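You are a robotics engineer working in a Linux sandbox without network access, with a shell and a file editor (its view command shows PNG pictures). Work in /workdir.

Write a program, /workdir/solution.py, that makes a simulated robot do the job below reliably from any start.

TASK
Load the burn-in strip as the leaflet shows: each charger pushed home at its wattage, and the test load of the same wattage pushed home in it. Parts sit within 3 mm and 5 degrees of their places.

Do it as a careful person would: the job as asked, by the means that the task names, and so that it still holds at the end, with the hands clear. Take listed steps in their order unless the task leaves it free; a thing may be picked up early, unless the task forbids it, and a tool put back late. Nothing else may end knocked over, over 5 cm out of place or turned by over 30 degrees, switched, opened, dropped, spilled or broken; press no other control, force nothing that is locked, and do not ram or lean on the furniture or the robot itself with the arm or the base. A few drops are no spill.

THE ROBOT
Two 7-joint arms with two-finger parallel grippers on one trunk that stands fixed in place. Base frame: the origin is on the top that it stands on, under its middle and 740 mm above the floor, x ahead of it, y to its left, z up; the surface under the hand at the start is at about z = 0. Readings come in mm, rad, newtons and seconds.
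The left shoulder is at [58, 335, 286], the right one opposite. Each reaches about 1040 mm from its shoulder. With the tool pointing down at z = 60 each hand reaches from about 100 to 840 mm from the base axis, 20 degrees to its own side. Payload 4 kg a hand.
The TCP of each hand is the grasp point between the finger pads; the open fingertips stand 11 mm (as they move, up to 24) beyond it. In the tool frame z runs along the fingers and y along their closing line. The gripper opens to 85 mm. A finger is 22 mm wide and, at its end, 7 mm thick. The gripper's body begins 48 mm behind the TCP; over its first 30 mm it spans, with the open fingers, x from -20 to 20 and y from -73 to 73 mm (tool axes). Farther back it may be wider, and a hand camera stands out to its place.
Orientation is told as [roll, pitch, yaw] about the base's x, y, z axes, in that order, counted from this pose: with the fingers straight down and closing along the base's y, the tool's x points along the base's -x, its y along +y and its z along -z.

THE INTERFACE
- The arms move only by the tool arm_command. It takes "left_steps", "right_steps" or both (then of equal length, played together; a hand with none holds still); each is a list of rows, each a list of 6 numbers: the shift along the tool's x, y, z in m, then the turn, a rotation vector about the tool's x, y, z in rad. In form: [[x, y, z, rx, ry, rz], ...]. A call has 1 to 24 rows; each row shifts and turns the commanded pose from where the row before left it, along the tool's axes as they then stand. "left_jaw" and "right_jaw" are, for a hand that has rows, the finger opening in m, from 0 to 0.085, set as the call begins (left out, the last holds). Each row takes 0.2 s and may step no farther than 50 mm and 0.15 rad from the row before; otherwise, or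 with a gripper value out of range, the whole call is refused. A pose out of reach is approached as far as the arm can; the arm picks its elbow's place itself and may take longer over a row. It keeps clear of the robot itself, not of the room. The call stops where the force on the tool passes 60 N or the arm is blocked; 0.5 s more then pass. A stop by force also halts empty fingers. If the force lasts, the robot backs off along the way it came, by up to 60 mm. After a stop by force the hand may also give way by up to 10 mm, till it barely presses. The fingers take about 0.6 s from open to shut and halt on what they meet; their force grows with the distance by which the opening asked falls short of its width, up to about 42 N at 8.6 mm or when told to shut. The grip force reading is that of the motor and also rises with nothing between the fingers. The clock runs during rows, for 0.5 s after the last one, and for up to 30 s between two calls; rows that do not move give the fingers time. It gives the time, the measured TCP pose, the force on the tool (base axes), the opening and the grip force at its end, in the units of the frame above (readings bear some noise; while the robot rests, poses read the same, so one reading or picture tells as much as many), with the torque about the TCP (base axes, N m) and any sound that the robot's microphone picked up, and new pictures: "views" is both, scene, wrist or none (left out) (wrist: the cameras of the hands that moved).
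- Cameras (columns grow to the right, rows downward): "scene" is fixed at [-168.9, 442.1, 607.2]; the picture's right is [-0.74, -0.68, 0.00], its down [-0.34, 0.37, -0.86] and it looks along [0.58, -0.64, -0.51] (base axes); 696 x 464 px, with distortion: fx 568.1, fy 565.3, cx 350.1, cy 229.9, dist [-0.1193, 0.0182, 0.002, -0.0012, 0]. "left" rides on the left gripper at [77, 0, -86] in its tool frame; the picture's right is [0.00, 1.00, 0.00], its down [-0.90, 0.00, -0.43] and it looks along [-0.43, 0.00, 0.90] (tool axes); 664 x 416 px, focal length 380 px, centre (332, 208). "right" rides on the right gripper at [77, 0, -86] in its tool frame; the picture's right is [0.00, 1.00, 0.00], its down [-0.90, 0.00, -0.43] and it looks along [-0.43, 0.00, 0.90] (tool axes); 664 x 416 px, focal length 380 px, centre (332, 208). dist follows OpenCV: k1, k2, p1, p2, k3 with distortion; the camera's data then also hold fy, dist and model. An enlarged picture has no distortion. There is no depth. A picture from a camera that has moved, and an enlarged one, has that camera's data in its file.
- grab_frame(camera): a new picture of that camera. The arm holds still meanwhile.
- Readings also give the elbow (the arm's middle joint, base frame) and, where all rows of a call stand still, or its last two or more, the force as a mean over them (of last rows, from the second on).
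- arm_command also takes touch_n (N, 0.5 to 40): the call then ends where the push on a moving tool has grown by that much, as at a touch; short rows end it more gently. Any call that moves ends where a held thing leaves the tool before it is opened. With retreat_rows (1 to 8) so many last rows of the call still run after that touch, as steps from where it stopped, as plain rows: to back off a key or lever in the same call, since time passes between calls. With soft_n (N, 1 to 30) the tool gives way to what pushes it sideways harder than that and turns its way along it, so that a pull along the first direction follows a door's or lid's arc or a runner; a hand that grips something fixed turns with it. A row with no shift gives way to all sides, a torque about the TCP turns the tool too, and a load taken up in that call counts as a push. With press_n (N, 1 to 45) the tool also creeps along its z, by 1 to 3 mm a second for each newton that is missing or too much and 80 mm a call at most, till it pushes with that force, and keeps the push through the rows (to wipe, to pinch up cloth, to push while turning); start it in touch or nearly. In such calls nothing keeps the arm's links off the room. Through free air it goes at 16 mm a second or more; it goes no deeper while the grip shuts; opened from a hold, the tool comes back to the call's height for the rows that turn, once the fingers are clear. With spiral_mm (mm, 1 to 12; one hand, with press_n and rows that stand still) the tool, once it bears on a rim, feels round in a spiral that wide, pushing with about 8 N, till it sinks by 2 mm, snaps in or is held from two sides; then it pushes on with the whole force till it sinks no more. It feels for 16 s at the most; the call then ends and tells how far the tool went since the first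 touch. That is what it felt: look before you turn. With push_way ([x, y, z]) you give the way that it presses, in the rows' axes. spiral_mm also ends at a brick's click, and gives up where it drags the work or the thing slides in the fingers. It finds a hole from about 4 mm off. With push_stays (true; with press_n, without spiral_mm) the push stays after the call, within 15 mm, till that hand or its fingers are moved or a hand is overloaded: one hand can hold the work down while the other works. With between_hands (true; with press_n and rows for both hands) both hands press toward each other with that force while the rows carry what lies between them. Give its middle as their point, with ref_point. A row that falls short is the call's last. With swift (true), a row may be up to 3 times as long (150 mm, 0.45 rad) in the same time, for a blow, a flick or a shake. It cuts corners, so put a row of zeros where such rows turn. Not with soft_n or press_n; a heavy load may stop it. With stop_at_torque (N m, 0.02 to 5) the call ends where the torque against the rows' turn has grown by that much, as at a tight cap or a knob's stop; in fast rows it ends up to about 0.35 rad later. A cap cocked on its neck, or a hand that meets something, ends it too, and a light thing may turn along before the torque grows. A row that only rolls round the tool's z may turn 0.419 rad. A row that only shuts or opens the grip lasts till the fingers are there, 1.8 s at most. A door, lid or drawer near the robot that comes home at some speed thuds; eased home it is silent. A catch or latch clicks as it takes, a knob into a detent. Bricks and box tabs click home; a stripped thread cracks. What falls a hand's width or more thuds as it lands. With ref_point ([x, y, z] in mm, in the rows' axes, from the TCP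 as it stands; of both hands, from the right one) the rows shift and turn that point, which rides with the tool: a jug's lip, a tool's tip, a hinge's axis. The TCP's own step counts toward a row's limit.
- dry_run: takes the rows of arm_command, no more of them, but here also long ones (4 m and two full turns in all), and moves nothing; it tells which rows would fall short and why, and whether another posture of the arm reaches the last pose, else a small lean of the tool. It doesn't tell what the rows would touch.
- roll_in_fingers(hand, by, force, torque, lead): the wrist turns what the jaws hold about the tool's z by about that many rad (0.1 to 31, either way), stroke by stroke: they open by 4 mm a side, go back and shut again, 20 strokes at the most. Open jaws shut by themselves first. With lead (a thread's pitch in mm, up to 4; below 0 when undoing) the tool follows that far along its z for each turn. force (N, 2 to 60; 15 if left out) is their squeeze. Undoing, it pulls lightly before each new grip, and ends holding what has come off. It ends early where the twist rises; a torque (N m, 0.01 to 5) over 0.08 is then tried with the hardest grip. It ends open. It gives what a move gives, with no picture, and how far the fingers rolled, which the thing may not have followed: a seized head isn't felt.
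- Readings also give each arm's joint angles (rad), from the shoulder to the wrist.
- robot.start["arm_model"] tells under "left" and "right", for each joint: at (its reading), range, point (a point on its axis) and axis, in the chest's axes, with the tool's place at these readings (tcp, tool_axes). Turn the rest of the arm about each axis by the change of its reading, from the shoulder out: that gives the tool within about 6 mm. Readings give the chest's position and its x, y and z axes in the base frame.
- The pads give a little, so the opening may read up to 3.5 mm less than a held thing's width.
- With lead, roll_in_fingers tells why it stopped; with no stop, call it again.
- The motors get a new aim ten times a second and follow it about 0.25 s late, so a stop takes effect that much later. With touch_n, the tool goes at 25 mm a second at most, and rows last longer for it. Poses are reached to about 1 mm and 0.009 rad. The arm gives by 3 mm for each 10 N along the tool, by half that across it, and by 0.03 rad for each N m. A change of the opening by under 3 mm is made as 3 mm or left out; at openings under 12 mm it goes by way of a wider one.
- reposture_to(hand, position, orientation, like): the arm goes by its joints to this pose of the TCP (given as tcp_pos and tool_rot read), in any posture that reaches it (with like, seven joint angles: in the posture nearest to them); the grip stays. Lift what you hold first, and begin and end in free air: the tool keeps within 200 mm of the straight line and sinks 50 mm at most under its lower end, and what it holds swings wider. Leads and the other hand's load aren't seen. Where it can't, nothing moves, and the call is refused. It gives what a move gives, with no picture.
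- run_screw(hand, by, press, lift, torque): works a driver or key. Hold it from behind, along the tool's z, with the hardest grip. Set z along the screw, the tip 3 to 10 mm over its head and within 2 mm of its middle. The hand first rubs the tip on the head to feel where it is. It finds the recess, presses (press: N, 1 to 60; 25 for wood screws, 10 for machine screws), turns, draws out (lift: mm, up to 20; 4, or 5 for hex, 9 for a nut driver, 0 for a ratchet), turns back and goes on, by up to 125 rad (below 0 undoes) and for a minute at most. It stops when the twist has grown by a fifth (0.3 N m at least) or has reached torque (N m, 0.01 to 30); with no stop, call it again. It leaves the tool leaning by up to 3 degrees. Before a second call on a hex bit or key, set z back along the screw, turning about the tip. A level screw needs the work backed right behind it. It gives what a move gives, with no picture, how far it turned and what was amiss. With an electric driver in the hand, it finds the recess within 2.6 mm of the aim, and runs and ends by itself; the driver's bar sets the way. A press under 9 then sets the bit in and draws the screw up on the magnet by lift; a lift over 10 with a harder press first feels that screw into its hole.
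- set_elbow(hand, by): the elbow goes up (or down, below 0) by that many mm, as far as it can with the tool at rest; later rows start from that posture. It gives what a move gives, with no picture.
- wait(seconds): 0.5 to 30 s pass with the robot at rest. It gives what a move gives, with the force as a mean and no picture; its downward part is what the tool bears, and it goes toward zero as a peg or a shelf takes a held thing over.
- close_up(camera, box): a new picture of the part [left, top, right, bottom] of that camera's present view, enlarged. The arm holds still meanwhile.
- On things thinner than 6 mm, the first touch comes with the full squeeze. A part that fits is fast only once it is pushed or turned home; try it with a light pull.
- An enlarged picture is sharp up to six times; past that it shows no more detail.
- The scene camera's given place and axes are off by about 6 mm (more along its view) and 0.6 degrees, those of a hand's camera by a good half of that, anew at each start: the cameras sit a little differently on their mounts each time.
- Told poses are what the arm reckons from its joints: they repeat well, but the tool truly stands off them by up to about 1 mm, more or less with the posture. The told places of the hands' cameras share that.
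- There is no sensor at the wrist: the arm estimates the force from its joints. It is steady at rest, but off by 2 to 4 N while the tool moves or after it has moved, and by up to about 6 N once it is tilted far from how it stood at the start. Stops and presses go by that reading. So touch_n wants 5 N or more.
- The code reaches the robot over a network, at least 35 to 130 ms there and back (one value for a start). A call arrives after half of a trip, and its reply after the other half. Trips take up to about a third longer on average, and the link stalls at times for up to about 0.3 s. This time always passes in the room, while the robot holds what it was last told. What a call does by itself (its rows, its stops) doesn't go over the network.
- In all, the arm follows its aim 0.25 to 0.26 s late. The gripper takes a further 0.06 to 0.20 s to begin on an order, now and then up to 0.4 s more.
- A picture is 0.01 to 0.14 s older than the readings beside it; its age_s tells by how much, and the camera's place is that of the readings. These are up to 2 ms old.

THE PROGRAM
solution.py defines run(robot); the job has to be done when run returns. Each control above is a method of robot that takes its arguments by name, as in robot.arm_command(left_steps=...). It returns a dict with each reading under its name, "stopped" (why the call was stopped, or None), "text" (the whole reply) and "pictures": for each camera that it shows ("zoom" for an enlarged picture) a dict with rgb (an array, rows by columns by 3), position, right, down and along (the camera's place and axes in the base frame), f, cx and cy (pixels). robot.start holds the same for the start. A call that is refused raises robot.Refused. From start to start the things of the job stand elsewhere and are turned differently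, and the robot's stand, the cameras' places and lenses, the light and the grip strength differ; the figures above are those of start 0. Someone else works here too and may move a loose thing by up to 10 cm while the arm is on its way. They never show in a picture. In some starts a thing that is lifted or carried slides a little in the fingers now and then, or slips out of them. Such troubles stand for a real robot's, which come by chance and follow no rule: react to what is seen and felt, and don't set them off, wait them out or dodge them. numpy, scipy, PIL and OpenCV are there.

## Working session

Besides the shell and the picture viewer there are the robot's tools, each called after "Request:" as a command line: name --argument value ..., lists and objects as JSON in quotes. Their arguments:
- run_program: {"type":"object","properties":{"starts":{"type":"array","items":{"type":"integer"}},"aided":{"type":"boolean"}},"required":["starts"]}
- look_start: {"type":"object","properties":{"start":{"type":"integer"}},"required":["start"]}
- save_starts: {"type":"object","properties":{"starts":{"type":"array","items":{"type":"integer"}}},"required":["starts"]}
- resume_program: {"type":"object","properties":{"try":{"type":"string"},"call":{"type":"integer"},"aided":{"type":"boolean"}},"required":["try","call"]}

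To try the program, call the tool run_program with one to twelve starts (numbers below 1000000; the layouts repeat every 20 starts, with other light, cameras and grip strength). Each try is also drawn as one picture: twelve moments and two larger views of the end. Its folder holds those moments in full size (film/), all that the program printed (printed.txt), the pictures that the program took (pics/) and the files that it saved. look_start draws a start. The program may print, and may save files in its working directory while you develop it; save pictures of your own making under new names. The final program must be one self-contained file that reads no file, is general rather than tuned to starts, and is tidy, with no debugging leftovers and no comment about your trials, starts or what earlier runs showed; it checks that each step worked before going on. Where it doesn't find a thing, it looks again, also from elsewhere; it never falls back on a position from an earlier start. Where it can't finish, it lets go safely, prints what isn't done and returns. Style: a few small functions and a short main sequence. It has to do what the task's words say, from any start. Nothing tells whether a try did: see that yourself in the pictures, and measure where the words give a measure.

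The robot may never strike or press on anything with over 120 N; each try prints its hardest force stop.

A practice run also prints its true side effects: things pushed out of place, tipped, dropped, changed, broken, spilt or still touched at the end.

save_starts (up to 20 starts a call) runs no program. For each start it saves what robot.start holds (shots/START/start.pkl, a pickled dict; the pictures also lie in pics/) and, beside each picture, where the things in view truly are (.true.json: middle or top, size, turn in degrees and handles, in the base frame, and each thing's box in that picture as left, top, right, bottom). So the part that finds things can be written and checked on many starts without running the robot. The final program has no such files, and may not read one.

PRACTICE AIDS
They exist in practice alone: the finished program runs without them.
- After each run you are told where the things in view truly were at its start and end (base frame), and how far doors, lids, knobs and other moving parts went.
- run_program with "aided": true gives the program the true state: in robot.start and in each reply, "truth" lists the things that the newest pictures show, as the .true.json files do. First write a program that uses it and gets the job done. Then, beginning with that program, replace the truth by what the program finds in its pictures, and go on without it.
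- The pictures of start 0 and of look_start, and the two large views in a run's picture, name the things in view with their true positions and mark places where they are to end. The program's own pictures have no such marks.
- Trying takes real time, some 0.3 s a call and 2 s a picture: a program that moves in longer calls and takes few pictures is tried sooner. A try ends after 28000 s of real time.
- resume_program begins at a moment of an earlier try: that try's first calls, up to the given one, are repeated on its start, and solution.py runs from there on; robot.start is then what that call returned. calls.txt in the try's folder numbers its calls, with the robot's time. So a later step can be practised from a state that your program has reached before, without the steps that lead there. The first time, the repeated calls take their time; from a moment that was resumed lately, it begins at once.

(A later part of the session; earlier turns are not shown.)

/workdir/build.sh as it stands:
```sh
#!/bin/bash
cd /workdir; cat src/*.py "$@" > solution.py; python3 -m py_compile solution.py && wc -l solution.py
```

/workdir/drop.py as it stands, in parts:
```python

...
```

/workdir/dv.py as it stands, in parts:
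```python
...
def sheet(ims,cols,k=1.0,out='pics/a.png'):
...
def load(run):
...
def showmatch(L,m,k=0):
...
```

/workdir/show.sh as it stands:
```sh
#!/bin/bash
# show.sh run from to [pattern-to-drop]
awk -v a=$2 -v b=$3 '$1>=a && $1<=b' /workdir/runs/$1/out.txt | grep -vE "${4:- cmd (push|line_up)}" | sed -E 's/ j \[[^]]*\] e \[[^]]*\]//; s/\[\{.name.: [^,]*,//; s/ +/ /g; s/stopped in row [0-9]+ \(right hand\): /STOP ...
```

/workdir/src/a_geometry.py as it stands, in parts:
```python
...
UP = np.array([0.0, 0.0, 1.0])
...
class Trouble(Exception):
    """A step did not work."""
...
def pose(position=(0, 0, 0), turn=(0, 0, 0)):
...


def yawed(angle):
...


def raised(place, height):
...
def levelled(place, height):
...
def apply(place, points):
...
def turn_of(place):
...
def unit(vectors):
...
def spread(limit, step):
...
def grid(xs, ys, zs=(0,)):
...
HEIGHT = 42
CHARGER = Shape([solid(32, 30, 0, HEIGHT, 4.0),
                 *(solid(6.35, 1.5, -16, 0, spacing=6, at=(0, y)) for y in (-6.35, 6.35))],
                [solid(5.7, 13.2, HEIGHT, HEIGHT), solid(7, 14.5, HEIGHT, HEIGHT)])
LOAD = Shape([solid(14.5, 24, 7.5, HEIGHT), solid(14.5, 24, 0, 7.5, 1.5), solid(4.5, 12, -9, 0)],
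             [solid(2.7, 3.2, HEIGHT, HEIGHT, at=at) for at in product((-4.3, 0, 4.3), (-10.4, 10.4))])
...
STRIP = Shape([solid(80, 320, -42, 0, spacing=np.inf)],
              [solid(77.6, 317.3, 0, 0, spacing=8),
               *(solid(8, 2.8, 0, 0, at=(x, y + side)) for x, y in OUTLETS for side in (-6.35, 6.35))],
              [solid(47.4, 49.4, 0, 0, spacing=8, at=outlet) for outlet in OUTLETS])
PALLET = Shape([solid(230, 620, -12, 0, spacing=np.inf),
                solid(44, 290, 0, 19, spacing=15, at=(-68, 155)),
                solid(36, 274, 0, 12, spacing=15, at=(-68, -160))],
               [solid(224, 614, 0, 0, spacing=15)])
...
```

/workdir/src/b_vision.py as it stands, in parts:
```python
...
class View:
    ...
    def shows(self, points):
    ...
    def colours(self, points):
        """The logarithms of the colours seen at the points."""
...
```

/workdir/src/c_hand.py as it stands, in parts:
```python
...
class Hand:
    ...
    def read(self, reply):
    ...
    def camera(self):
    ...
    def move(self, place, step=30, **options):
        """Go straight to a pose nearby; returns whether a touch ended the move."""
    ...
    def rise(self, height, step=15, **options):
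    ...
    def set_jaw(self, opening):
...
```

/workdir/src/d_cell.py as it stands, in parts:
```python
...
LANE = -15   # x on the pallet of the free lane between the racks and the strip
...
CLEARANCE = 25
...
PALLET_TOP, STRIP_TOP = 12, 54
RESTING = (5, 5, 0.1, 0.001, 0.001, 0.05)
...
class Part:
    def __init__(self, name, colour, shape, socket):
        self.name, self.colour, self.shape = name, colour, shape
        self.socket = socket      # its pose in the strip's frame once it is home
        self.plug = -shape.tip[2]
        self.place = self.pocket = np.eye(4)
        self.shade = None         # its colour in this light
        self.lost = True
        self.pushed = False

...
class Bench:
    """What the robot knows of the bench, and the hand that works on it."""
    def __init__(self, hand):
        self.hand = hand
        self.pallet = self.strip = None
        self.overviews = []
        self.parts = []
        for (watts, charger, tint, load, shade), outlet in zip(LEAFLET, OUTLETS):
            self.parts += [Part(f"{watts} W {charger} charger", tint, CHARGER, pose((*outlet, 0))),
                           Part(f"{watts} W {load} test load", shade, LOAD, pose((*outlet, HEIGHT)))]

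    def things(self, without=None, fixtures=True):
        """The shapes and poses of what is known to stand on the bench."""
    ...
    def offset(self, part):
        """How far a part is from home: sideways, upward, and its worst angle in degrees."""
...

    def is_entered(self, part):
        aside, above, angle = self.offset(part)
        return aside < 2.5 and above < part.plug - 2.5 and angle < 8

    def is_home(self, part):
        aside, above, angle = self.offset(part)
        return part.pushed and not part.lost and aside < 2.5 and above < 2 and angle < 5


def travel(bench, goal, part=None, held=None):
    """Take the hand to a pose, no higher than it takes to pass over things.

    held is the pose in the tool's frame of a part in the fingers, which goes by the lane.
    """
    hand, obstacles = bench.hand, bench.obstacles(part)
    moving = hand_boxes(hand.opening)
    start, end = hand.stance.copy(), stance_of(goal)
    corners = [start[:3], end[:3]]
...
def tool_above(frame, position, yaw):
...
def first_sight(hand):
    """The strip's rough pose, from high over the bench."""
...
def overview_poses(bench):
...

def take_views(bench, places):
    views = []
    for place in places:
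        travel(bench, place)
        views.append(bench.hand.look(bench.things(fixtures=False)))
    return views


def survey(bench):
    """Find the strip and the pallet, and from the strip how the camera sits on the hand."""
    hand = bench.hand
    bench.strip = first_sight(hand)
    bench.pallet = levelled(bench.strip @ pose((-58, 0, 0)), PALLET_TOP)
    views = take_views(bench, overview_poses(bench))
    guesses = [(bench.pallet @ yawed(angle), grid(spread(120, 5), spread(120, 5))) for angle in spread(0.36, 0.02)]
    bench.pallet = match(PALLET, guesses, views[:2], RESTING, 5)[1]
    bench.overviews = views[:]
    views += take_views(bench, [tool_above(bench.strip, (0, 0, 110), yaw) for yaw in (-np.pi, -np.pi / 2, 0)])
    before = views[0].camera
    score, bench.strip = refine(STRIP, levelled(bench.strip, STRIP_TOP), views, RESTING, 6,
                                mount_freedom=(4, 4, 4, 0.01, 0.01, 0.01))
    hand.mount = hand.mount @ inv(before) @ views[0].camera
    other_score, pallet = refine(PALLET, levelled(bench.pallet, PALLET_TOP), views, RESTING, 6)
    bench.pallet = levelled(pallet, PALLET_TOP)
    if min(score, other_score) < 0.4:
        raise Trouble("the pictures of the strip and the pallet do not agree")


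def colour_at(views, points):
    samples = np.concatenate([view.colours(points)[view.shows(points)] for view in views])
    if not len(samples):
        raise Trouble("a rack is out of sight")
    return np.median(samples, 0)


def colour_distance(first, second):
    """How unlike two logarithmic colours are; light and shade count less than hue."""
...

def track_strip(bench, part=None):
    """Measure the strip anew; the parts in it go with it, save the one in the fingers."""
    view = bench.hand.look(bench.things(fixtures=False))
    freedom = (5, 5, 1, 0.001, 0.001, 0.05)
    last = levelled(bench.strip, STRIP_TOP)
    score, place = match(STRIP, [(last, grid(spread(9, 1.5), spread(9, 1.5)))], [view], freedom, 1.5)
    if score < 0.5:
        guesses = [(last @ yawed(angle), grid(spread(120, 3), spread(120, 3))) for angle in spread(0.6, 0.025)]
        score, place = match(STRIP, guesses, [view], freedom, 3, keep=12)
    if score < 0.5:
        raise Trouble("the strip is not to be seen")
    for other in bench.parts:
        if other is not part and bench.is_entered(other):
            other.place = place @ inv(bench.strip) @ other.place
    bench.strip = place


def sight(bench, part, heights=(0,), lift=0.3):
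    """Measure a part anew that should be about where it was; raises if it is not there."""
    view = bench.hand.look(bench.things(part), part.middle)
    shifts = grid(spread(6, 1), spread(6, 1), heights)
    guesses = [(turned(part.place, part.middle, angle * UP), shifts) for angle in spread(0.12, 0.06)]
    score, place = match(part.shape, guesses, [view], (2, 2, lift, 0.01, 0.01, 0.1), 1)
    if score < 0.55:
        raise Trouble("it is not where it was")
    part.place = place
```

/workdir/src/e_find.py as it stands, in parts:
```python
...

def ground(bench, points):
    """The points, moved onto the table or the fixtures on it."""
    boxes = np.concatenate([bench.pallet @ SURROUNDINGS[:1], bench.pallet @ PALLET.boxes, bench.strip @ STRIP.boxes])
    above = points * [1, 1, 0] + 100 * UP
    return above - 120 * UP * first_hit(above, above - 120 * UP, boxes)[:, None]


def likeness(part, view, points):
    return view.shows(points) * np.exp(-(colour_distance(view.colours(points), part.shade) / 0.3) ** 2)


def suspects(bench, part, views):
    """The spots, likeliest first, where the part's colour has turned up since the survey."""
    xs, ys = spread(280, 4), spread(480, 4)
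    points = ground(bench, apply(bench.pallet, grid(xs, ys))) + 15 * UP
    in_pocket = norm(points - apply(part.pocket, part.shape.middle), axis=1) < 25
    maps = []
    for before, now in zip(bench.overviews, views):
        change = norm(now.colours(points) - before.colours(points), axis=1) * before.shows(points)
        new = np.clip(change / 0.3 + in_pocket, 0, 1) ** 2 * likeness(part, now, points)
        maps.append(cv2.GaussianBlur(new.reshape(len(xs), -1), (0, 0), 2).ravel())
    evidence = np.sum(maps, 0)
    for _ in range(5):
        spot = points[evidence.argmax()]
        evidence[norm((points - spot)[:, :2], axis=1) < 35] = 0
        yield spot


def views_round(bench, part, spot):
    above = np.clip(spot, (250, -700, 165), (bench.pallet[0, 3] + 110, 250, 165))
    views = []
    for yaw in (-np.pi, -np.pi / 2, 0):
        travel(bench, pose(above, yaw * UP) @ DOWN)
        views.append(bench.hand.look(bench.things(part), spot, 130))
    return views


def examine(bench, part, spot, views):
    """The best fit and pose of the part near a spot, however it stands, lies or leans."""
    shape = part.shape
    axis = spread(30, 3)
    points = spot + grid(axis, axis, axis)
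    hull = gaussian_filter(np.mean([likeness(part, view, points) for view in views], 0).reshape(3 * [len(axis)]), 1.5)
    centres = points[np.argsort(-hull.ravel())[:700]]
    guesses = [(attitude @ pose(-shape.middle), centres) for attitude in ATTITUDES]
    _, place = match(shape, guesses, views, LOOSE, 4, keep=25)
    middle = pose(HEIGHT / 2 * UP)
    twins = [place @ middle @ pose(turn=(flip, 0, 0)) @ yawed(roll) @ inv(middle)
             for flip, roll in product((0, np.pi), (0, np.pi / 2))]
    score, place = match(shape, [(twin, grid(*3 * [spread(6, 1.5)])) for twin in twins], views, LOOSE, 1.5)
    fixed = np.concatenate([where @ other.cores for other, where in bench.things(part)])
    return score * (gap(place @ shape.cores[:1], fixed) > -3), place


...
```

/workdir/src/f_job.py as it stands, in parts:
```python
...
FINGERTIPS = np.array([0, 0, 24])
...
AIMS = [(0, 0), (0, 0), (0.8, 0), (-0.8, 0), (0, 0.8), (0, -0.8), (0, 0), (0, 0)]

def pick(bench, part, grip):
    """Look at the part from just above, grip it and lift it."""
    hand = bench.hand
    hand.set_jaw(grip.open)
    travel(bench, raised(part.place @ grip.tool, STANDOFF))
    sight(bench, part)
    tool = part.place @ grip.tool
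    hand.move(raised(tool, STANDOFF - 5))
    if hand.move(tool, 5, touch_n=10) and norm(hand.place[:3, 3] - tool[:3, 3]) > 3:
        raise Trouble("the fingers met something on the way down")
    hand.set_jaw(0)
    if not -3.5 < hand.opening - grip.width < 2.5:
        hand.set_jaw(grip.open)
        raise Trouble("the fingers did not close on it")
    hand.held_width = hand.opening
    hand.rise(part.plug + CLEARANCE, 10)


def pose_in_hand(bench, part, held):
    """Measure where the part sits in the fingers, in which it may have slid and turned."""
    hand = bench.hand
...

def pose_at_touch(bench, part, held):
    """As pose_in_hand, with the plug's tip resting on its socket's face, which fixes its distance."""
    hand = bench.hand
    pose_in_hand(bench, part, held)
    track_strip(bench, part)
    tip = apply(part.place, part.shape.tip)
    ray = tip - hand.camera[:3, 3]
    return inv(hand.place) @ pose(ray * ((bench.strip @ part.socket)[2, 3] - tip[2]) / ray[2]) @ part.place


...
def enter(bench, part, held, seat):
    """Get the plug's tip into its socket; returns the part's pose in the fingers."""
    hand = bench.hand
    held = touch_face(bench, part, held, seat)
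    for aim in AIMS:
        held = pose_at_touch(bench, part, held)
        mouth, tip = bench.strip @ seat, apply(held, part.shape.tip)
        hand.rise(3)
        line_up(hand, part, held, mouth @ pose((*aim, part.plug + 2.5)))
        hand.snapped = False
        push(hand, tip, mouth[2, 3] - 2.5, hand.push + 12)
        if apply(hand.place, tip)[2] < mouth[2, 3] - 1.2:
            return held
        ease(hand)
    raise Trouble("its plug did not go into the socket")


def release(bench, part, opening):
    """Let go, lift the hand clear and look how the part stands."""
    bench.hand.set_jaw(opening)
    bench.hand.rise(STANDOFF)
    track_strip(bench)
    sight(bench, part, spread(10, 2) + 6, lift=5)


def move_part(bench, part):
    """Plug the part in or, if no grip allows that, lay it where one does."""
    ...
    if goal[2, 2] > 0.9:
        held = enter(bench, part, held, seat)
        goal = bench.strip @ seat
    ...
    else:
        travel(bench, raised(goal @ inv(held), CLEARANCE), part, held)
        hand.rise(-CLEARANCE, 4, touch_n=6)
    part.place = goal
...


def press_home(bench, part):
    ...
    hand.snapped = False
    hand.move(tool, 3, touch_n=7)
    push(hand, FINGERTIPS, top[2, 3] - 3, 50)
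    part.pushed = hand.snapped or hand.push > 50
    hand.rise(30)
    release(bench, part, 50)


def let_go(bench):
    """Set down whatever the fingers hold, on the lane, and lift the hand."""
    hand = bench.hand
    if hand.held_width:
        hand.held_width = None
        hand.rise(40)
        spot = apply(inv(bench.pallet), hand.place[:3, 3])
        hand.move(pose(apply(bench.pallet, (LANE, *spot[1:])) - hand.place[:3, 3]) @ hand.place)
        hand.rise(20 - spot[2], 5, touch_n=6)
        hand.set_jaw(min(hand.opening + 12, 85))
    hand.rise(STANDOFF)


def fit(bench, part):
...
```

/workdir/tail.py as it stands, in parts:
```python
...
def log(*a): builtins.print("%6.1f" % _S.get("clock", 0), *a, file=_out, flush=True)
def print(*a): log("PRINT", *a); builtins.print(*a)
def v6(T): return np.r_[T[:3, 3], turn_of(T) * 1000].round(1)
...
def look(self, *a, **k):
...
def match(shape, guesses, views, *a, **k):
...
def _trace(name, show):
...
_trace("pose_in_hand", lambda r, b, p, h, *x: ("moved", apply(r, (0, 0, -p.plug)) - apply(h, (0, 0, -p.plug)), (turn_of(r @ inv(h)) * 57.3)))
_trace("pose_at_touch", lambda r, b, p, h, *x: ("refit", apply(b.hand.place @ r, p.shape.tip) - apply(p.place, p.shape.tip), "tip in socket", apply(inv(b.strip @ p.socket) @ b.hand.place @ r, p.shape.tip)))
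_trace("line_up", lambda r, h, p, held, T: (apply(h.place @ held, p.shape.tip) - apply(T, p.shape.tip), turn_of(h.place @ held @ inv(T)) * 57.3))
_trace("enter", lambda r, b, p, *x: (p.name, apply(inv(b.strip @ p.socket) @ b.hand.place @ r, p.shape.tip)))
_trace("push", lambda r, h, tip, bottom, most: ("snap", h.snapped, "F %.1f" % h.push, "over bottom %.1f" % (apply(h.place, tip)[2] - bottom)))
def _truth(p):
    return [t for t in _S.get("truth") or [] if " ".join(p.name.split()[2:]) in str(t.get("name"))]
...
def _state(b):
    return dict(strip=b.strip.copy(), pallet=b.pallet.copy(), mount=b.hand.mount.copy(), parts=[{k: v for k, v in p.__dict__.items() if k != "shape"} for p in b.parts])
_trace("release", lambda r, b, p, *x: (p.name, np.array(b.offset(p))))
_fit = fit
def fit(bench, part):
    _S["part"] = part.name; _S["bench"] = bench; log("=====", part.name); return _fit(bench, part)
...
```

```bash
cd /workdir && for r in "49.7 62" "152.5 165" "315.3 345"; do W=135 ./show.sh 012_start5 $r "match|POSE_IN"; done; grep -h LINE_UP runs/012_start*/out.txt | wc -l;  grep -hE "ENTER" runs/012_start*/out.txt | wc -l
```

```text
 49.7 cmd touch_face r 12 [354. 23.2 108. ] [-0. 0. -1.57] F [ 0.9 -2.1 -0.5] 32.0 STOP the force on the tool changed by as much as was
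 49.7 POSE_AT_TOUCH refit [-0. 0.99 1.83] tip in socket [ 6.53 1.74 -0. ]
 51.1 cmd enter r 2 [354.2 23.1 110.7] [-0. 0. -1.57] F [ 0.3 -1.4 -1.5] 32.0
 52.3 cmd line_up r 3 [347.2 22.2 110.3] [ 0.01 -0. -1.57] F [-0.1 0.2 -1.4] 32.0
 53.4 cmd line_up r 2 [347.1 22.2 111.1] [ 0.01 -0. -1.57] F [-0.9 -0.4 -1.2] 32.0
 54.4 cmd line_up r 2 [346.4 21.8 110.5] [ 0.01 -0. -1.57] F [ 0.7 -1.6 -1.6] 32.0
 55.5 cmd line_up r 2 [346.4 21.8 110.4] [ 0.01 -0. -1.57] F [ 0.7 -1.6 -1.4] 32.0
 56.6 cmd line_up r 2 [347.9 21.1 110.1] [ 0.01 -0. -1.57] F [-0.9 -1.7 -0.9] 32.0
 56.6 LINE_UP [ 1.01 -0.69 -0.4 ] [ 0.04 -0.31 0.24]
 57.6 cmd push r 2 [347.8 21.2 108.9] [ 0.01 -0. -1.57] F [ 1.3 -2.3 -1.3] 32.0
 58.7 cmd push r 2 [347.9 21. 107.8] [ 0.01 -0. -1.57] F [-0.2 -1.8 1.8] 32.0
 59.7 cmd push r 2 [348. 21. 107.8] [ 0.01 -0. -1.57] F [-0.9 -3. 5.3] 32.0
 60.8 cmd push r 2 [347.9 21.1 107.8] [ 0.01 -0.01 -1.57] F [-1.6 -4.1 9.6] 32.0
 61.9 cmd push r 2 [347.9 21.1 107.8] [ 0.01 -0.01 -1.57] F [-2. -5.1 13.9] 32.0
 61.9 PUSH snap False F 13.9 over bottom 2.3
 152.5 cmd touch_face r 12 [353.7 19.1 143. ] [0. 0.01 0. ] F [ 1.2 -2.3 2.3] 24.0 STOP the force on the tool changed by as much as was
 152.5 POSE_AT_TOUCH refit [-1.12 -0.02 2.05] tip in socket [5.65 0.06 0. ]
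 153.9 cmd enter r 2 [353.5 19.1 146.4] [0. 0.01 0. ] F [ 1.7 -1.7 -0.9] 24.0
 155.2 cmd line_up r 3 [347.5 18.8 145.7] [ 0. -0.01 0. ] F [ 1.9 -2. -1.6] 24.0
 156.3 cmd line_up r 2 [346.9 19.8 145.5] [ 0. -0.01 0. ] F [ 2. -1. -0.7] 24.0
 157.3 cmd line_up r 2 [347.3 18.6 145.3] [ 0. -0.01 0. ] F [ 1.2 -2. -1. ] 24.0
 158.4 cmd line_up r 2 [347.3 18.6 145.3] [ 0. -0.01 0. ] F [ 1.2 -2. -1.1] 24.0
 159.4 cmd line_up r 2 [347.1 19.8 145.1] [ 0. -0.01 0. ] F [ 0.8 -2.3 -1.6] 24.0
 159.4 LINE_UP [-0.01 0.72 -0.41] [-0.08 -0.02 0.09]
 160.4 cmd push r 2 [347. 19.5 143.8] [ 0. -0.01 0. ] F [-1.4 -1.5 -0.4] 24.0
 161.5 cmd push r 2 [347.2 19.8 142.5] [ 0. -0.01 0. ] F [ 0.9 -1.9 1.2] 24.0
 162.5 cmd push r 2 [347.3 19.8 141.3] [ 0. -0.01 0. ] F [-0.3 -3.4 5.3] 24.0
 163.6 cmd push r 2 [347.4 19.7 140.6] [ 0. -0.01 0. ] F [-0.6 -3.3 6.6] 24.0
 164.6 cmd push r 2 [347.7 19.9 139.5] [ 0. -0.01 0. ] F [-1. -3.6 7.7] 24.0
 164.6 PUSH snap False F 7.7 over bottom -1.0
 164.6 ENTER 12 W gold test load [ 0.59 0.81 -3.51]
 315.3 cmd touch_face r 12 [ 352.8 -100.4 144.2] [-0. -0.01 -0.01] F [-1.7 -1.2 0.2] 24.0 STOP the force on the tool changed by as much
 315.3 POSE_AT_TOUCH refit [ 0.51 -0. -0.86] tip in socket [ 8.08 0.42 -0. ]
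 316.8 cmd enter r 2 [ 352.8 -100.3 147.1] [-0. -0.01 -0.01] F [ 0. -2.4 -0.7] 24.0
 318.0 cmd line_up r 3 [ 345.8 -101.6 147.3] [ 0. 0. -0.01] F [-1.1 -2.2 -1.6] 24.0
 319.0 cmd line_up r 2 [ 345.6 -100.6 146.7] [ 0. 0. -0.01] F [-1. -2.8 -2. ] 24.0
 320.1 cmd line_up r 2 [ 345.5 -100.6 146.8] [ 0. 0. -0.01] F [-1.1 -2.7 -2. ] 24.0
 321.1 cmd line_up r 2 [ 345.5 -100.6 146.8] [ 0. 0. -0.01] F [-1.1 -2.7 -2.1] 24.0
 322.2 cmd line_up r 2 [ 345.7 -101.7 145.6] [ 0. 0. -0.01] F [ 0.3 -1.9 -1.5] 24.0
 322.2 LINE_UP [ 0.15 -0.68 -1.13] [ 0.12 -0.43 -0.3 ]
 323.2 cmd push r 2 [ 345.1 -101.8 144.4] [ 0. 0. -0.01] F [ 0.3 -0.8 1.1] 24.0
 324.3 cmd push r 2 [ 345.2 -101.8 144.3] [ 0. 0. -0.01] F [-0.4 -1.5 5.6] 24.0
 325.3 cmd push r 2 [ 345.5 -101.7 144.3] [-0. 0. -0.01] F [-1.2 -2.1 10.3] 24.0
 326.5 cmd push r 2 [ 345.9 -101.7 144.4] [-0. 0.01 -0.01] F [-2.2 -2.9 15. ] 24.0
 326.5 PUSH snap False F 15.0 over bottom 2.7
 327.5 cmd ease r 2 [ 345.5 -101.8 144.4] [ 0. 0. -0.01] F [-0.3 -1.4 7.4] 24.0
 327.5 POSE_AT_TOUCH refit [ 0.21 0. -0.38] tip in socket [-0.05 -0.55 -0. ]
 329.0 cmd enter r 2 [ 345.6 -101.9 145.1] [ 0. 0. -0.01] F [ 0.3 -0.7 -0.2] 24.0
 330.0 cmd line_up r 2 [ 345.3 -101. 146.3] [0. 0. 0.] F [ 0.2 -1.3 -1. ] 24.0
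 330.0 LINE_UP [-0.2 0.26 -0.6 ] [0.16 0.1 0.06]
 331.1 cmd push r 2 [ 345.4 -101.1 145.3] [0. 0. 0.] F [-0.3 -1.2 -1.9] 24.0
 332.2 cmd push r 2 [ 345.5 -100.7 144.1] [0. 0. 0.] F [-0.4 -1.2 2.4] 24.0
 333.2 cmd push r 2 [ 345.7 -100.6 144.1] [0. 0. 0.] F [-1.3 -2. 6.9] 24.0
 334.2 cmd push r 2 [ 345.6 -100.7 144.1] [0. 0. 0.] F [-1.1 -2.2 11.3] 24.0
 334.2 PUSH snap False F 11.3 over bottom 2.2
 335.3 cmd ease r 2 [ 345.7 -100.6 144.1] [0. 0. 0.] F [-1.5 -1.9 6.8] 24.0
 335.3 POSE_AT_TOUCH refit [ 0.37 0. -0.65] tip in socket [-0.23 0.32 0. ]
 336.8 cmd enter r 2 [ 344.6 -101. 144.3] [0. 0. 0.] F [ 0.3 -1.5 0.1] 24.0
 337.8 cmd line_up r 2 [ 347.4 -101.2 146.6] [0. 0. 0.] F [-0.9 0.8 -1.2] 24.0
 338.9 cmd line_up r 2 [ 347.3 -101.2 146.6] [0. 0. 0.] F [-0.9 0.8 -1.1] 24.0
 339.9 cmd line_up r 2 [ 345.9 -100.6 146.4] [0. 0. 0.] F [-0.2 -1.4 -0.6] 24.0
 341.0 cmd line_up r 2 [ 347.3 -100.9 147.3] [0. 0. 0.] F [-1.3 -0.9 0. ] 24.0
 342.0 cmd line_up r 2 [ 345.9 -100.4 146.2] [0. 0. 0.] F [ 0. -1.3 -0.4] 24.0
 342.0 LINE_UP [-0.83 0.52 -0.4 ] [0.04 0.07 0.04]
 343.1 cmd push r 2 [ 346.5 -101.2 144.9] [0. 0. 0.] F [ 0.2 -0.8 -0.9] 24.0
 344.1 cmd push r 2 [ 346.6 -101.1 143.6] [0. 0. 0.] F [ 1. -1.2 2.8] 24.0
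30
19
```

```bash
cd /workdir && python3 - <<'EOF'
from dv import *
L=load('012_start5')
ms=[e for e in L if e['kind']=='match' and 'load' in e['part'] and 'pose_at_touch' in L[e['views'][0]]['stack']]
print([(m['views'][0],m['part']) for m in ms])
sheet([showmatch(L,m) for m in ms[:6]],2,0.9)
EOF
```

```text
Traceback (most recent call last):
  File "<stdin>", line 3, in <module>
TypeError: argument of type 'NoneType' is not iterable
```

View /workdir/pics/a.png

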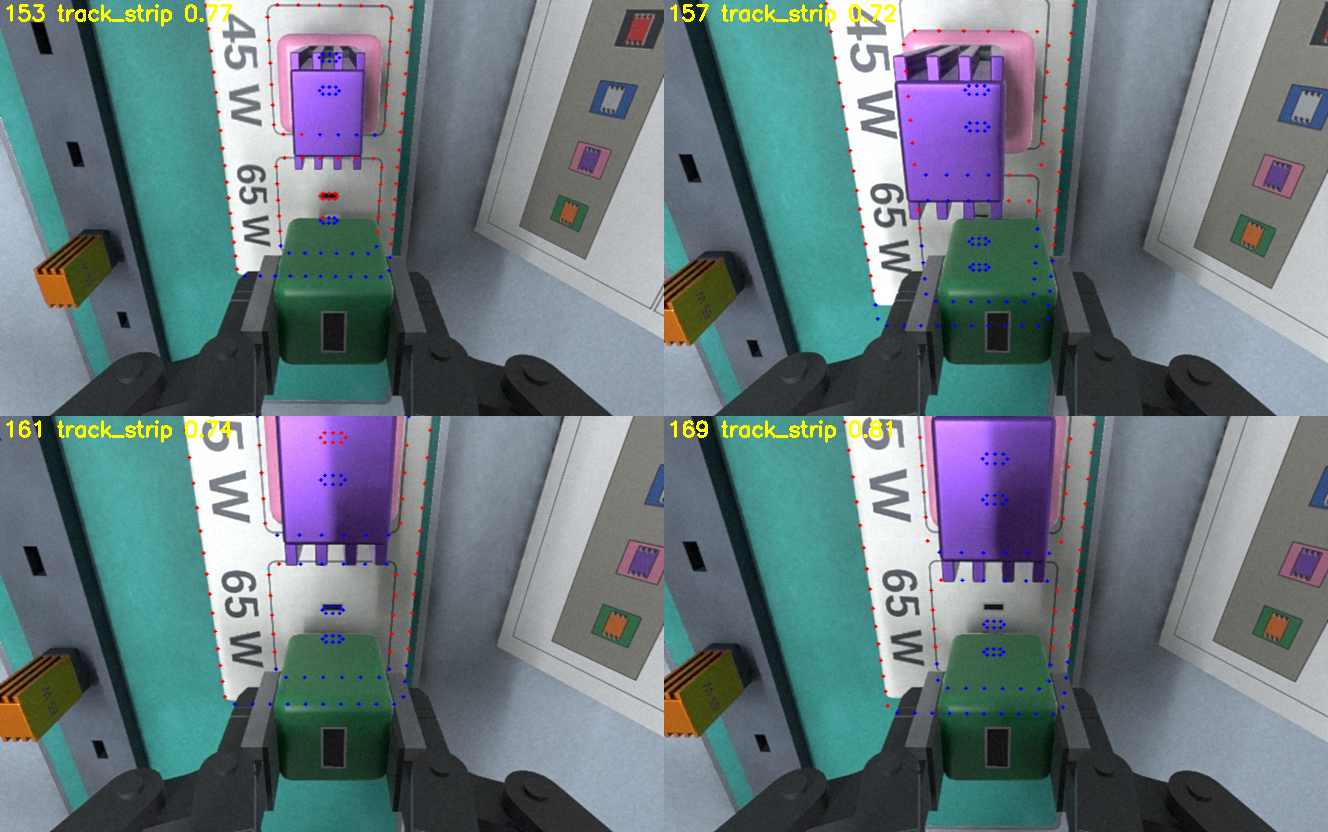

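```bash
cd /workdir && python3 - <<'EOF'
from dv import *
L=load('012_start5')
ms=[e for e in L if e['kind']=='match' and 'load' in (e['part'] or '') and 'pose_at_touch' in L[e['views'][0]]['stack']]
print([(m['views'][0],m['part'][5:9]) for m in ms])
sheet([showmatch(L,m) for m in ms[:6]],2,0.9)
EOF
```

```text
[(50, 'gold'), (52, 'gold'), (80, 'red '), (82, 'red '), (110, 'silv'), (112, 'silv'), (114, 'silv'), (116, 'silv'), (118, 'silv'), (120, 'silv'), (148, 'purp'), (150, 'purp'), (186, 'oran'), (188, 'oran'), (190, 'oran'), (192, 'oran')]
```

View /workdir/pics/a.png

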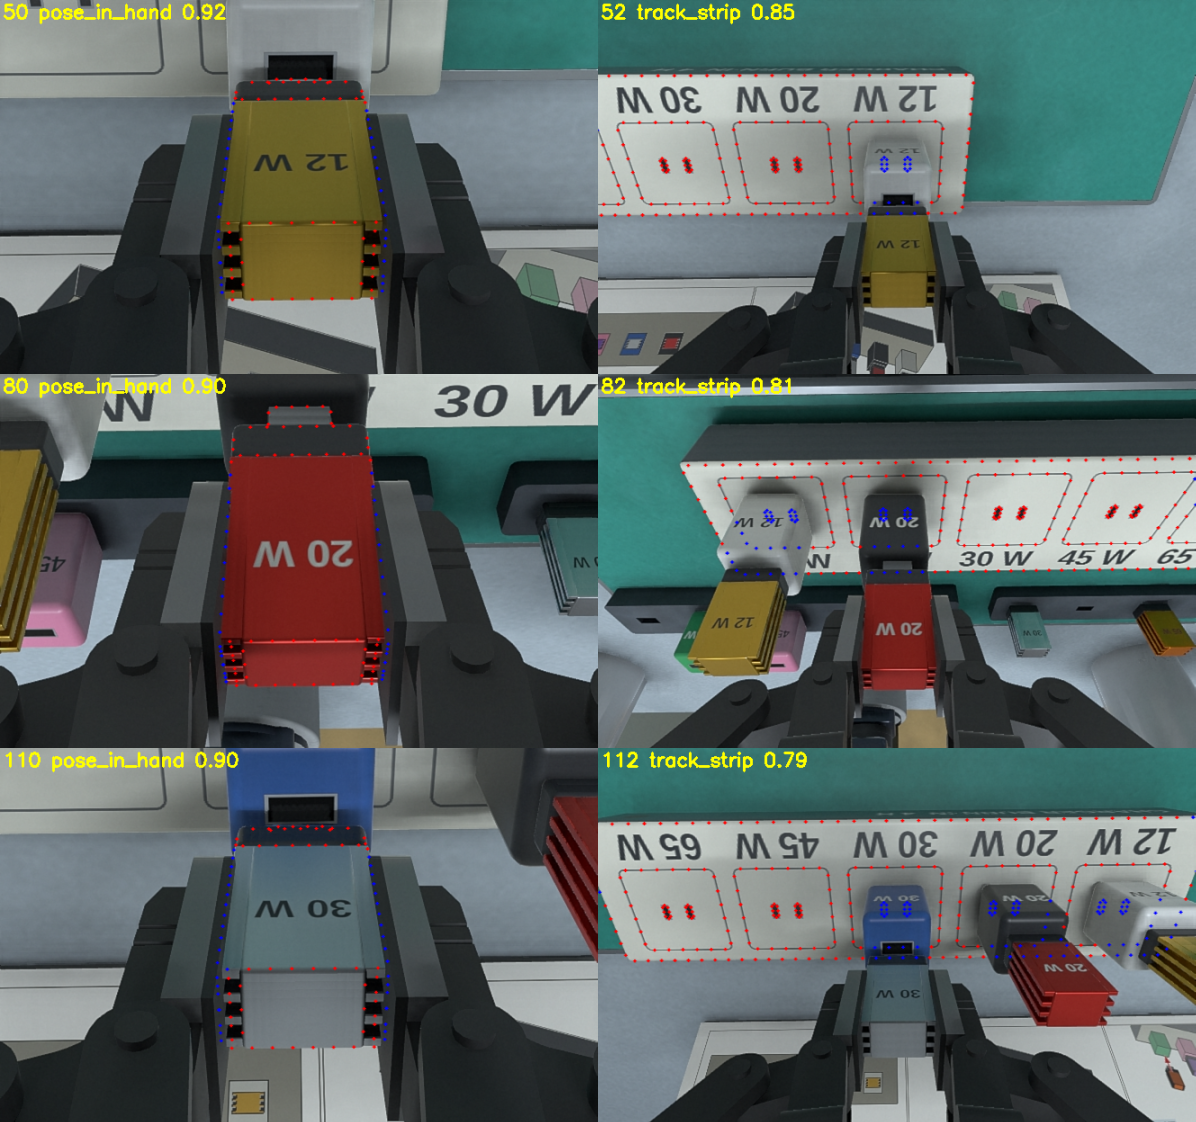

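```bash
cd /workdir && cat > ed.py <<'EOF'
def sub(path, old, new):
    s=open(path).read()
    assert s.count(old)==1,(path,old,s.count(old))
    open(path,'w').write(s.replace(old,new))
def between(path, a, b, new):
    s=open(path).read()
    i=s.index(a); j=s.index(b,i) if b else len(s)
    open(path,'w').write(s[:i]+new+s[j:])
A,B,C,D,E,F=('src/%s.py'%n for n in 'a_geometry b_vision c_hand d_cell e_find f_job'.split())
EOF
python3 - <<'EOF'
from ed import *
sub(D,'''    def __init__(self, name, colour, shape, socket):
        self.name, self.colour, self.shape = name, colour, shape
''','''    def __init__(self, name, colour, shape, socket, host=None):
        self.name, self.colour, self.shape, self.host = name, colour, shape, host
''')
sub(D,'''            self.parts += [Part(f"{watts} W {charger} charger", tint, CHARGER, pose((*outlet, 0))),
                           Part(f"{watts} W {load} test load", shade, LOAD, pose((*outlet, HEIGHT)))]
''','''            host = Part(f"{watts} W {charger} charger", tint, CHARGER, pose((*outlet, 0)))
            self.parts += [host, Part(f"{watts} W {load} test load", shade, LOAD, pose((*outlet, HEIGHT)), host)]
''')
between(D,'    def is_entered(','def travel(','''    def is_entered(self, part):
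        aside, above, angle = self.offset(part)
        return aside < 15 and above < part.plug - 3 and angle < 15

    def is_home(self, part):
        _, above, angle = self.offset(part)
        return part.pushed and not part.lost and self.is_entered(part) and above < 2.5 and angle < 5

    def move_strip(self, place, carried=None):
        """Note the strip's pose; the parts in it go with it."""
        for part in self.parts:
            if part is not carried and self.is_entered(part):
                part.place = place @ inv(self.strip) @ part.place
        self.strip = place


''')
between(D,'def take_views(','def colour_at(','''def take_views(bench, places, carried=None, held=None):
    views = []
    for place in places:
        travel(bench, place, carried, held)
        views.append(bench.hand.look(bench.things(carried, fixtures=False)))
    return views


def calibrate(bench, views):
    """Work out how the camera sits on the hand, so that the strip is at one place in all views."""
    guess = [(levelled(bench.strip, STRIP_TOP), grid(spread(18, 1.5), spread(18, 1.5), spread(9, 3)))]
    seen = [match(STRIP, guess, [view], (5, 5, 5, 0.003, 0.003, 0.05), 1.5)[1][:3, 3] for view in views]
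    effects = np.concatenate([np.c_[np.eye(3, 2), -view.camera[:3, :3]] for view in views])
    x, y, *shift = np.linalg.lstsq(effects, (seen - STRIP_TOP * UP).ravel(), rcond=None)[0]
    before = views[0].camera
    for view in views:
        view.camera = view.camera @ pose(shift)
    strip = levelled(bench.strip, STRIP_TOP)
    strip[:2, 3] = x, y
    score, bench.strip = refine(STRIP, strip, views, RESTING, 3, mount_freedom=(4, 4, 4, 0.01, 0.01, 0.01))
    bench.hand.mount = bench.hand.mount @ inv(before) @ views[0].camera
    return score


def survey(bench):
    """Find the strip and the pallet, and calibrate the camera on them."""
    bench.strip = first_sight(bench.hand)
    bench.pallet = levelled(bench.strip @ pose((-58, 0, 0)), PALLET_TOP)
    bench.overviews = take_views(bench, overview_poses(bench))
    near = take_views(bench, [tool_above(bench.strip, (0, 0, 110), yaw) for yaw in (-np.pi, -np.pi / 2, 0)])
    score = calibrate(bench, bench.overviews + near)
    guesses = [(bench.pallet @ yawed(angle), grid(spread(120, 5), spread(120, 5))) for angle in spread(0.36, 0.02)]
    other_score, pallet = match(PALLET, guesses, bench.overviews, RESTING, 5)
    bench.pallet = levelled(pallet, PALLET_TOP)
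    if min(score, other_score) < 0.4:
        raise Trouble("the pictures of the strip and the pallet do not agree")


''')
between(D,'def track_strip(','def sight(','''def track_strip(bench, carried=None):
    """Measure the strip from where the hand is; returns whether it is still about there."""
    view = bench.hand.look(bench.things(fixtures=False))
    score, place = refine(STRIP, levelled(bench.strip, STRIP_TOP), [view], (2, 2, 1, 0.001, 0.001, 0.01), 1.8)
    if score > 0.5:
        bench.move_strip(place, carried)
    return score > 0.5


def locate_strip(bench, views, carried=None):
    """Search overviews for the strip, which may have been moved."""
    shifts = grid(spread(120, 4), spread(120, 4))
    guesses = [(levelled(bench.strip, STRIP_TOP) @ yawed(angle), shifts) for angle in spread(0.6, 0.03)]
    score, place = match(STRIP, guesses, views, RESTING, 4, keep=8)
    if score > 0.35:
        bench.move_strip(place, carried)


''')
between(E,'def ground(','def views_round(','''def likeness(part, view, points):
    return np.exp(-(colour_distance(view.colours(points), part.shade) / 0.3) ** 2)


def suspects(bench, part, views):
    """The spots, likeliest first, where the part's colour has turned up since the survey."""
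    xs, ys, zs = spread(280, 5), spread(480, 5), np.arange(0, 120, 12)
    points = apply(bench.pallet, grid(xs, ys, zs))
    in_pocket = norm(points - apply(part.pocket, part.shape.middle), axis=1) < 22
    evidence = np.zeros(len(points))
    for before, now in zip(bench.overviews, views):
        change = norm(now.colours(points) - before.colours(points), axis=1)
        new = np.minimum(change / 0.3 + in_pocket, 1) ** 2 * likeness(part, now, points)
        some = new > 0.1
        beyond = 2 * points[some] - now.camera[:3, 3]
        evidence[some] += new[some] * now.shows(beyond) * before.shows(beyond)
    evidence = gaussian_filter(evidence.reshape(len(xs), len(ys), -1), (1.5, 1.5, 0.6)).ravel()
    for _ in range(5):
        spot = points[evidence.argmax()]
        evidence[norm((points - spot) * [1, 1, 0.5], axis=1) < 35] = 0
        yield spot


''')
sub(E,'''    hull = gaussian_filter(np.mean([likeness(part, view, points) for view in views], 0).reshape(3 * [len(axis)]), 1.5)
    centres = points[np.argsort(-hull.ravel())[:700]]
''','''    hull = sum(likeness(part, view, points) * view.shows(points) for view in views)
    centres = points[np.argsort(-gaussian_filter(hull.reshape(3 * [len(axis)]), 1.5).ravel())[:700]]
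''')
sub(E,'''    views = take_views(bench, overview_poses(bench))
''','''    views = take_views(bench, overview_poses(bench))
    locate_strip(bench, views)
''')
between(F,'AIMS = ','def pick(','''AIMS = [(0, 0), (0, 0), (0.9, 0), (-0.9, 0), (0, 0.9), (0, -0.9)]
FIRM, HARD = 30, 48   # N: the push on a part that has snapped in, and the most on one that has not


''')
sub(F,'''    hand.held_width = hand.opening
    hand.rise(part.plug + CLEARANCE, 10)
''','''    hand.held_width = hand.opening
    if hand.rise(part.plug + CLEARANCE, 10, touch_n=10):
        hand.move(tool, 5, touch_n=10)
        hand.set_jaw(grip.open)
        raise Trouble("it does not come up")
''')
between(F,'def pose_at_touch(','def release(','''def measure_socket(bench, part, seat):
    """The pose of the part's home; seat is where that should be in the strip's frame."""
    track_strip(bench, part)
    home = bench.strip @ seat
    if part.host:
        part.host.place = bench.strip @ part.host.socket
        sight(bench, part.host)
        home[:3, 3] = apply(part.host.place, HEIGHT * UP)
    return home


def touch_beside(bench, part, held, seat):
    """Rest the plug's tip just behind its socket; returns the part's pose in the tool, and its home.

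    With both on one face, the picture tells exactly how far the tip is from the socket.
    """
    hand = bench.hand
    home = bench.strip @ seat
    away = unit((home - hand.camera)[:3, 3] * [1, 1, 0])
    tool = pose(8 * away + part.plug * UP) @ home @ inv(held)
    hand.move(raised(tool, 7), 5, touch_n=8)
    if not hand.move(raised(tool, -8), 1.5, touch_n=6):
        raise Trouble("its plug did not meet the socket's face")
    pose_in_hand(bench, part, held)
    home = measure_socket(bench, part, seat)
    tip = apply(part.place, part.shape.tip)
    ray = tip - hand.camera[:3, 3]
    return inv(hand.place) @ pose(ray * (home[2, 3] - tip[2]) / ray[2]) @ part.place, home


def lower_in(hand, tip, mouth):
    """Steer a point of the tool down into a mouth; returns whether it went in."""
    limit = hand.push + 12
    for _ in range(15):
        error = mouth - apply(hand.place, tip)
        if error[2] > 2.5 or hand.push > limit:
            break
        steering = 0.7 * error[:2] * (error[2] < -0.5)
        hand.move(pose((*steering, -1.7)) @ hand.place, touch_n=40)
    return error[2] > 1.2


def enter(bench, part, held, seat):
    """Get the plug's tip into its socket; returns the part's pose in the tool, and its home."""
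    hand = bench.hand
    for _ in range(3):
        travel(bench, raised(bench.strip @ seat @ inv(held), part.plug + CLEARANCE), part, held)
        held = pose_in_hand(bench, part, held)
        for aim in AIMS * track_strip(bench, part):
            held, home = touch_beside(bench, part, held, seat)
            hand.snapped = False
            hand.rise(4)
            hand.move(raised(home @ inv(held), part.plug + 6), 5, touch_n=8)
            if lower_in(hand, apply(held, part.shape.tip), apply(home, (*aim, 0))):
                return held, home
            hand.rise(8)
        locate_strip(bench, take_views(bench, overview_poses(bench)[:2], part, held), part)
    raise Trouble("its plug did not go into the socket")


def push(hand, point, bottom, most_force):
    """Push down in steps, at most until a point of the tool is that low, then take the load off.

    Returns whether that was enough to drive a part home.
    """
    for _ in range(25):
        if hand.push > min(most_force, FIRM if hand.snapped else HARD) or apply(hand.place, point)[2] < bottom:
            break
        hand.rise(-2, touch_n=40)
    enough = hand.push > (FIRM - 5 if hand.snapped else HARD)
    hand.rise(0.27 * max(hand.push, 0), touch_n=40)
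    return enough


''')
between(F,'''        held = enter(''','''    else:
        travel(bench, raised(goal''','''        held, goal = enter(bench, part, held, seat)
        part.pushed = push(hand, held[:3, 3], goal[2, 3] - 2, HARD if grip.cover > 0.45 else 15)
''')
between(F,'''    hand.snapped = False
    hand.move(tool, 3''','def fit(','''    hand.move(tool, 3, touch_n=7)
    part.pushed = push(hand, FINGERTIPS, top[2, 3] - 4, HARD)
    hand.rise(10)
    release(bench, part, 50)


def let_go(bench):
    """Set down whatever the fingers hold, on the lane, and lift the hand clear."""
    hand = bench.hand
    if hand.held_width:
        hand.held_width = None
        if not hand.rise(40, touch_n=10):
            spot = apply(inv(bench.pallet), hand.place[:3, 3])
            hand.move(pose(apply(bench.pallet, (LANE, *spot[1:])) - hand.place[:3, 3]) @ hand.place, touch_n=10)
            hand.rise(20 - spot[2], 5, touch_n=6)
        hand.set_jaw(min(hand.opening + 12, 85))
    hand.rise(max(190 - hand.place[2, 3], 0), touch_n=30)


''')
sub('tail.py','''_trace("pose_at_touch", lambda r, b, p, h, *x: ("refit", apply(b.hand.place @ r, p.shape.tip) - apply(p.place, p.shape.tip), "tip in socket", apply(inv(b.strip @ p.socket) @ b.hand.place @ r, p.shape.tip)))
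_trace("line_up", lambda r, h, p, held, T: (apply(h.place @ held, p.shape.tip) - apply(T, p.shape.tip), turn_of(h.place @ held @ inv(T)) * 57.3))
_trace("enter", lambda r, b, p, *x: (p.name, apply(inv(b.strip @ p.socket) @ b.hand.place @ r, p.shape.tip)))
_trace("push", lambda r, h, tip, bottom, most: ("snap", h.snapped, "F %.1f" % h.push, "over bottom %.1f" % (apply(h.place, tip)[2] - bottom)))
''','''_trace("touch_beside", lambda r, b, p, h, *x: ("refit", apply(b.hand.place @ r[0], p.shape.tip) - apply(p.place, p.shape.tip), "tip", apply(b.hand.place @ r[0], p.shape.tip) - r[1][:3, 3], "host", (r[1] - b.strip @ p.socket)[:3, 3]))
_trace("lower_in", lambda r, h, tip, mouth: (r, apply(h.place, tip) - mouth, "F %.1f" % h.push))
_trace("push", lambda r, h, tip, bottom, most: (r, "snap", h.snapped, "over bottom %.1f" % (apply(h.place, tip)[2] - bottom)))
_trace("track_strip", lambda r, b, *x: (r, v6(b.strip)))
_trace("locate_strip", lambda r, b, *x: (v6(b.strip),))
_refine = refine
def refine(shape, place, views, *a, **k):
    s, T = _refine(shape, place, views, *a, **k)
    if sys._getframe(1).f_code.co_name == "track_strip":
        log("refine STRIP view", views[0].id, "%.2f" % s)
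        _LOG.append(dict(kind="match", tag="track_strip", shape="STRIP", views=[v.id for v in views], hiders=[v.hiders for v in views], score=s, place=T, guess=place, part=_S.get("part")))
    return s, T
''')
sub('tail.py','''parts=[{k: v for k, v in p.__dict__.items() if k != "shape"}''','''parts=[{k: v for k, v in p.__dict__.items() if k not in ("shape", "host")}''')
EOF
sed -i 's/    return score > 0.5$/    return bool(score > 0.5)/' src/d_cell.py
./build.sh tail.py drop.py; python3 - <<'EOF'
from dv import *
import types
def bench_of(st):
    b=Bench(None);b.strip,b.pallet=st['strip'],st['pallet']
    for p,q in zip(b.parts,st['parts']): p.__dict__.update(q)
    return b
for run in ('012_start1','012_start5'):
    L=load(run)
    ss=[e for e in L if e['kind']=='suspects'][:2]
    for e in ss:
        b=bench_of(e['state']);p=[q for q in b.parts if q.name==e['part']][0]
        m=e['state']['mount'];b.overviews=[view(L,i,m) for i in e['before']];vs=[view(L,i) for i in e['views']]
        t=time.time();locate_strip(b,vs);print(run,p.name,v6(b.strip),time.time()-t)
        t=time.time();print(np.array(list(suspects(b,p,vs))).round(),[x['centre'] for x in e['truth']],time.time()-t)
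    print(np.round([e['score'] for e in L if e['kind']=='examine'],2))
L=load('012_start1')
for m in [e for e in L if e['kind']=='match' and e['tag']=='track_strip' and e['views'][0]>150][:9]:
    v=view(L,m['views'][0]);s,T=refine(STRIP,pose((388,-200,54)),[v],(2,2,1,.001,.001,.01),1.8);print(v.id,'%.2f'%s,v6(T))
EOF
```

```text
1123 solution.py
012_start1 45 W purple test load [ 385.36 -199.05   53.96    1.46    0.6     0.8 ] 2.3970327377319336
[[ 313. -340.   60.]
 [ 288. -345.   12.]
 [ 338. -340.  120.]
 [ 338. -345.   12.]
 [ 288. -380.   12.]] [[314.0, -341.0, 38.0]] 0.2509586811065674
012_start1 65 W green charger [ 388.3  -211.76   55.53   -0.11    0.01    2.92] 2.651740789413452
[[ 303. -350.   60.]
 [ 328. -340.  108.]
 [ 343. -100.   48.]
 [ 328. -370.   12.]
 [ 308. -310.   24.]] [[328.0, -351.0, 72.0]] 1.1704437732696533
[0.62 0.51 0.4  0.43 0.43 0.45 0.53 0.   0.44 0.4  0.   0.45 0.42 0.52 0.43 0.45 0.49 0.42 0.44 0.53 0.44 0.48 0.44 0.5  0.45 0.45 0.47 0.41 0.46 0.54 0.   0.47 0.44 0.   0.   0.51 0.44 0.41 0.44
 0.   0.53 0.48 0.43 0.46 0.48 0.4  0.51 0.5  0.4  0.   0.48]
012_start5 12 W gold test load [ 339.47 -100.13   53.99   -0.56   -0.42   -2.7 ] 2.286041498184204
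[[262.  25.  60.]
 [242.  60.  12.]
 [277.  55.  12.]
 [252. -20. 120.]
 [287. -20. 120.]] [[263.0, 23.0, 38.0]] 0.26718831062316895
[0.77]
153 0.77 [ 388.06 -201.67   54.28    0.03    0.11    0.77]
157 0.73 [ 388.37 -201.21   55.04   -0.14   -0.05    1.94]
161 0.75 [ 388.23 -199.58   55.08   -0.17   -0.06    1.89]
165 0.85 [ 388.12 -200.23   55.04   -0.11   -0.01    1.94]
169 0.77 [ 388.22 -199.21   55.15   -0.2    -0.03    2.26]
173 0.81 [ 387.73 -199.73   55.13   -0.16   -0.04    2.16]
175 0.81 [ 388.2  -201.15   55.26   -0.     -0.01    3.02]
184 0.25 [ 386.7  -198.72   54.69   -0.04   -0.      8.6 ]
184 0.25 [ 386.7  -198.72   54.69   -0.04   -0.      8.6 ]
```

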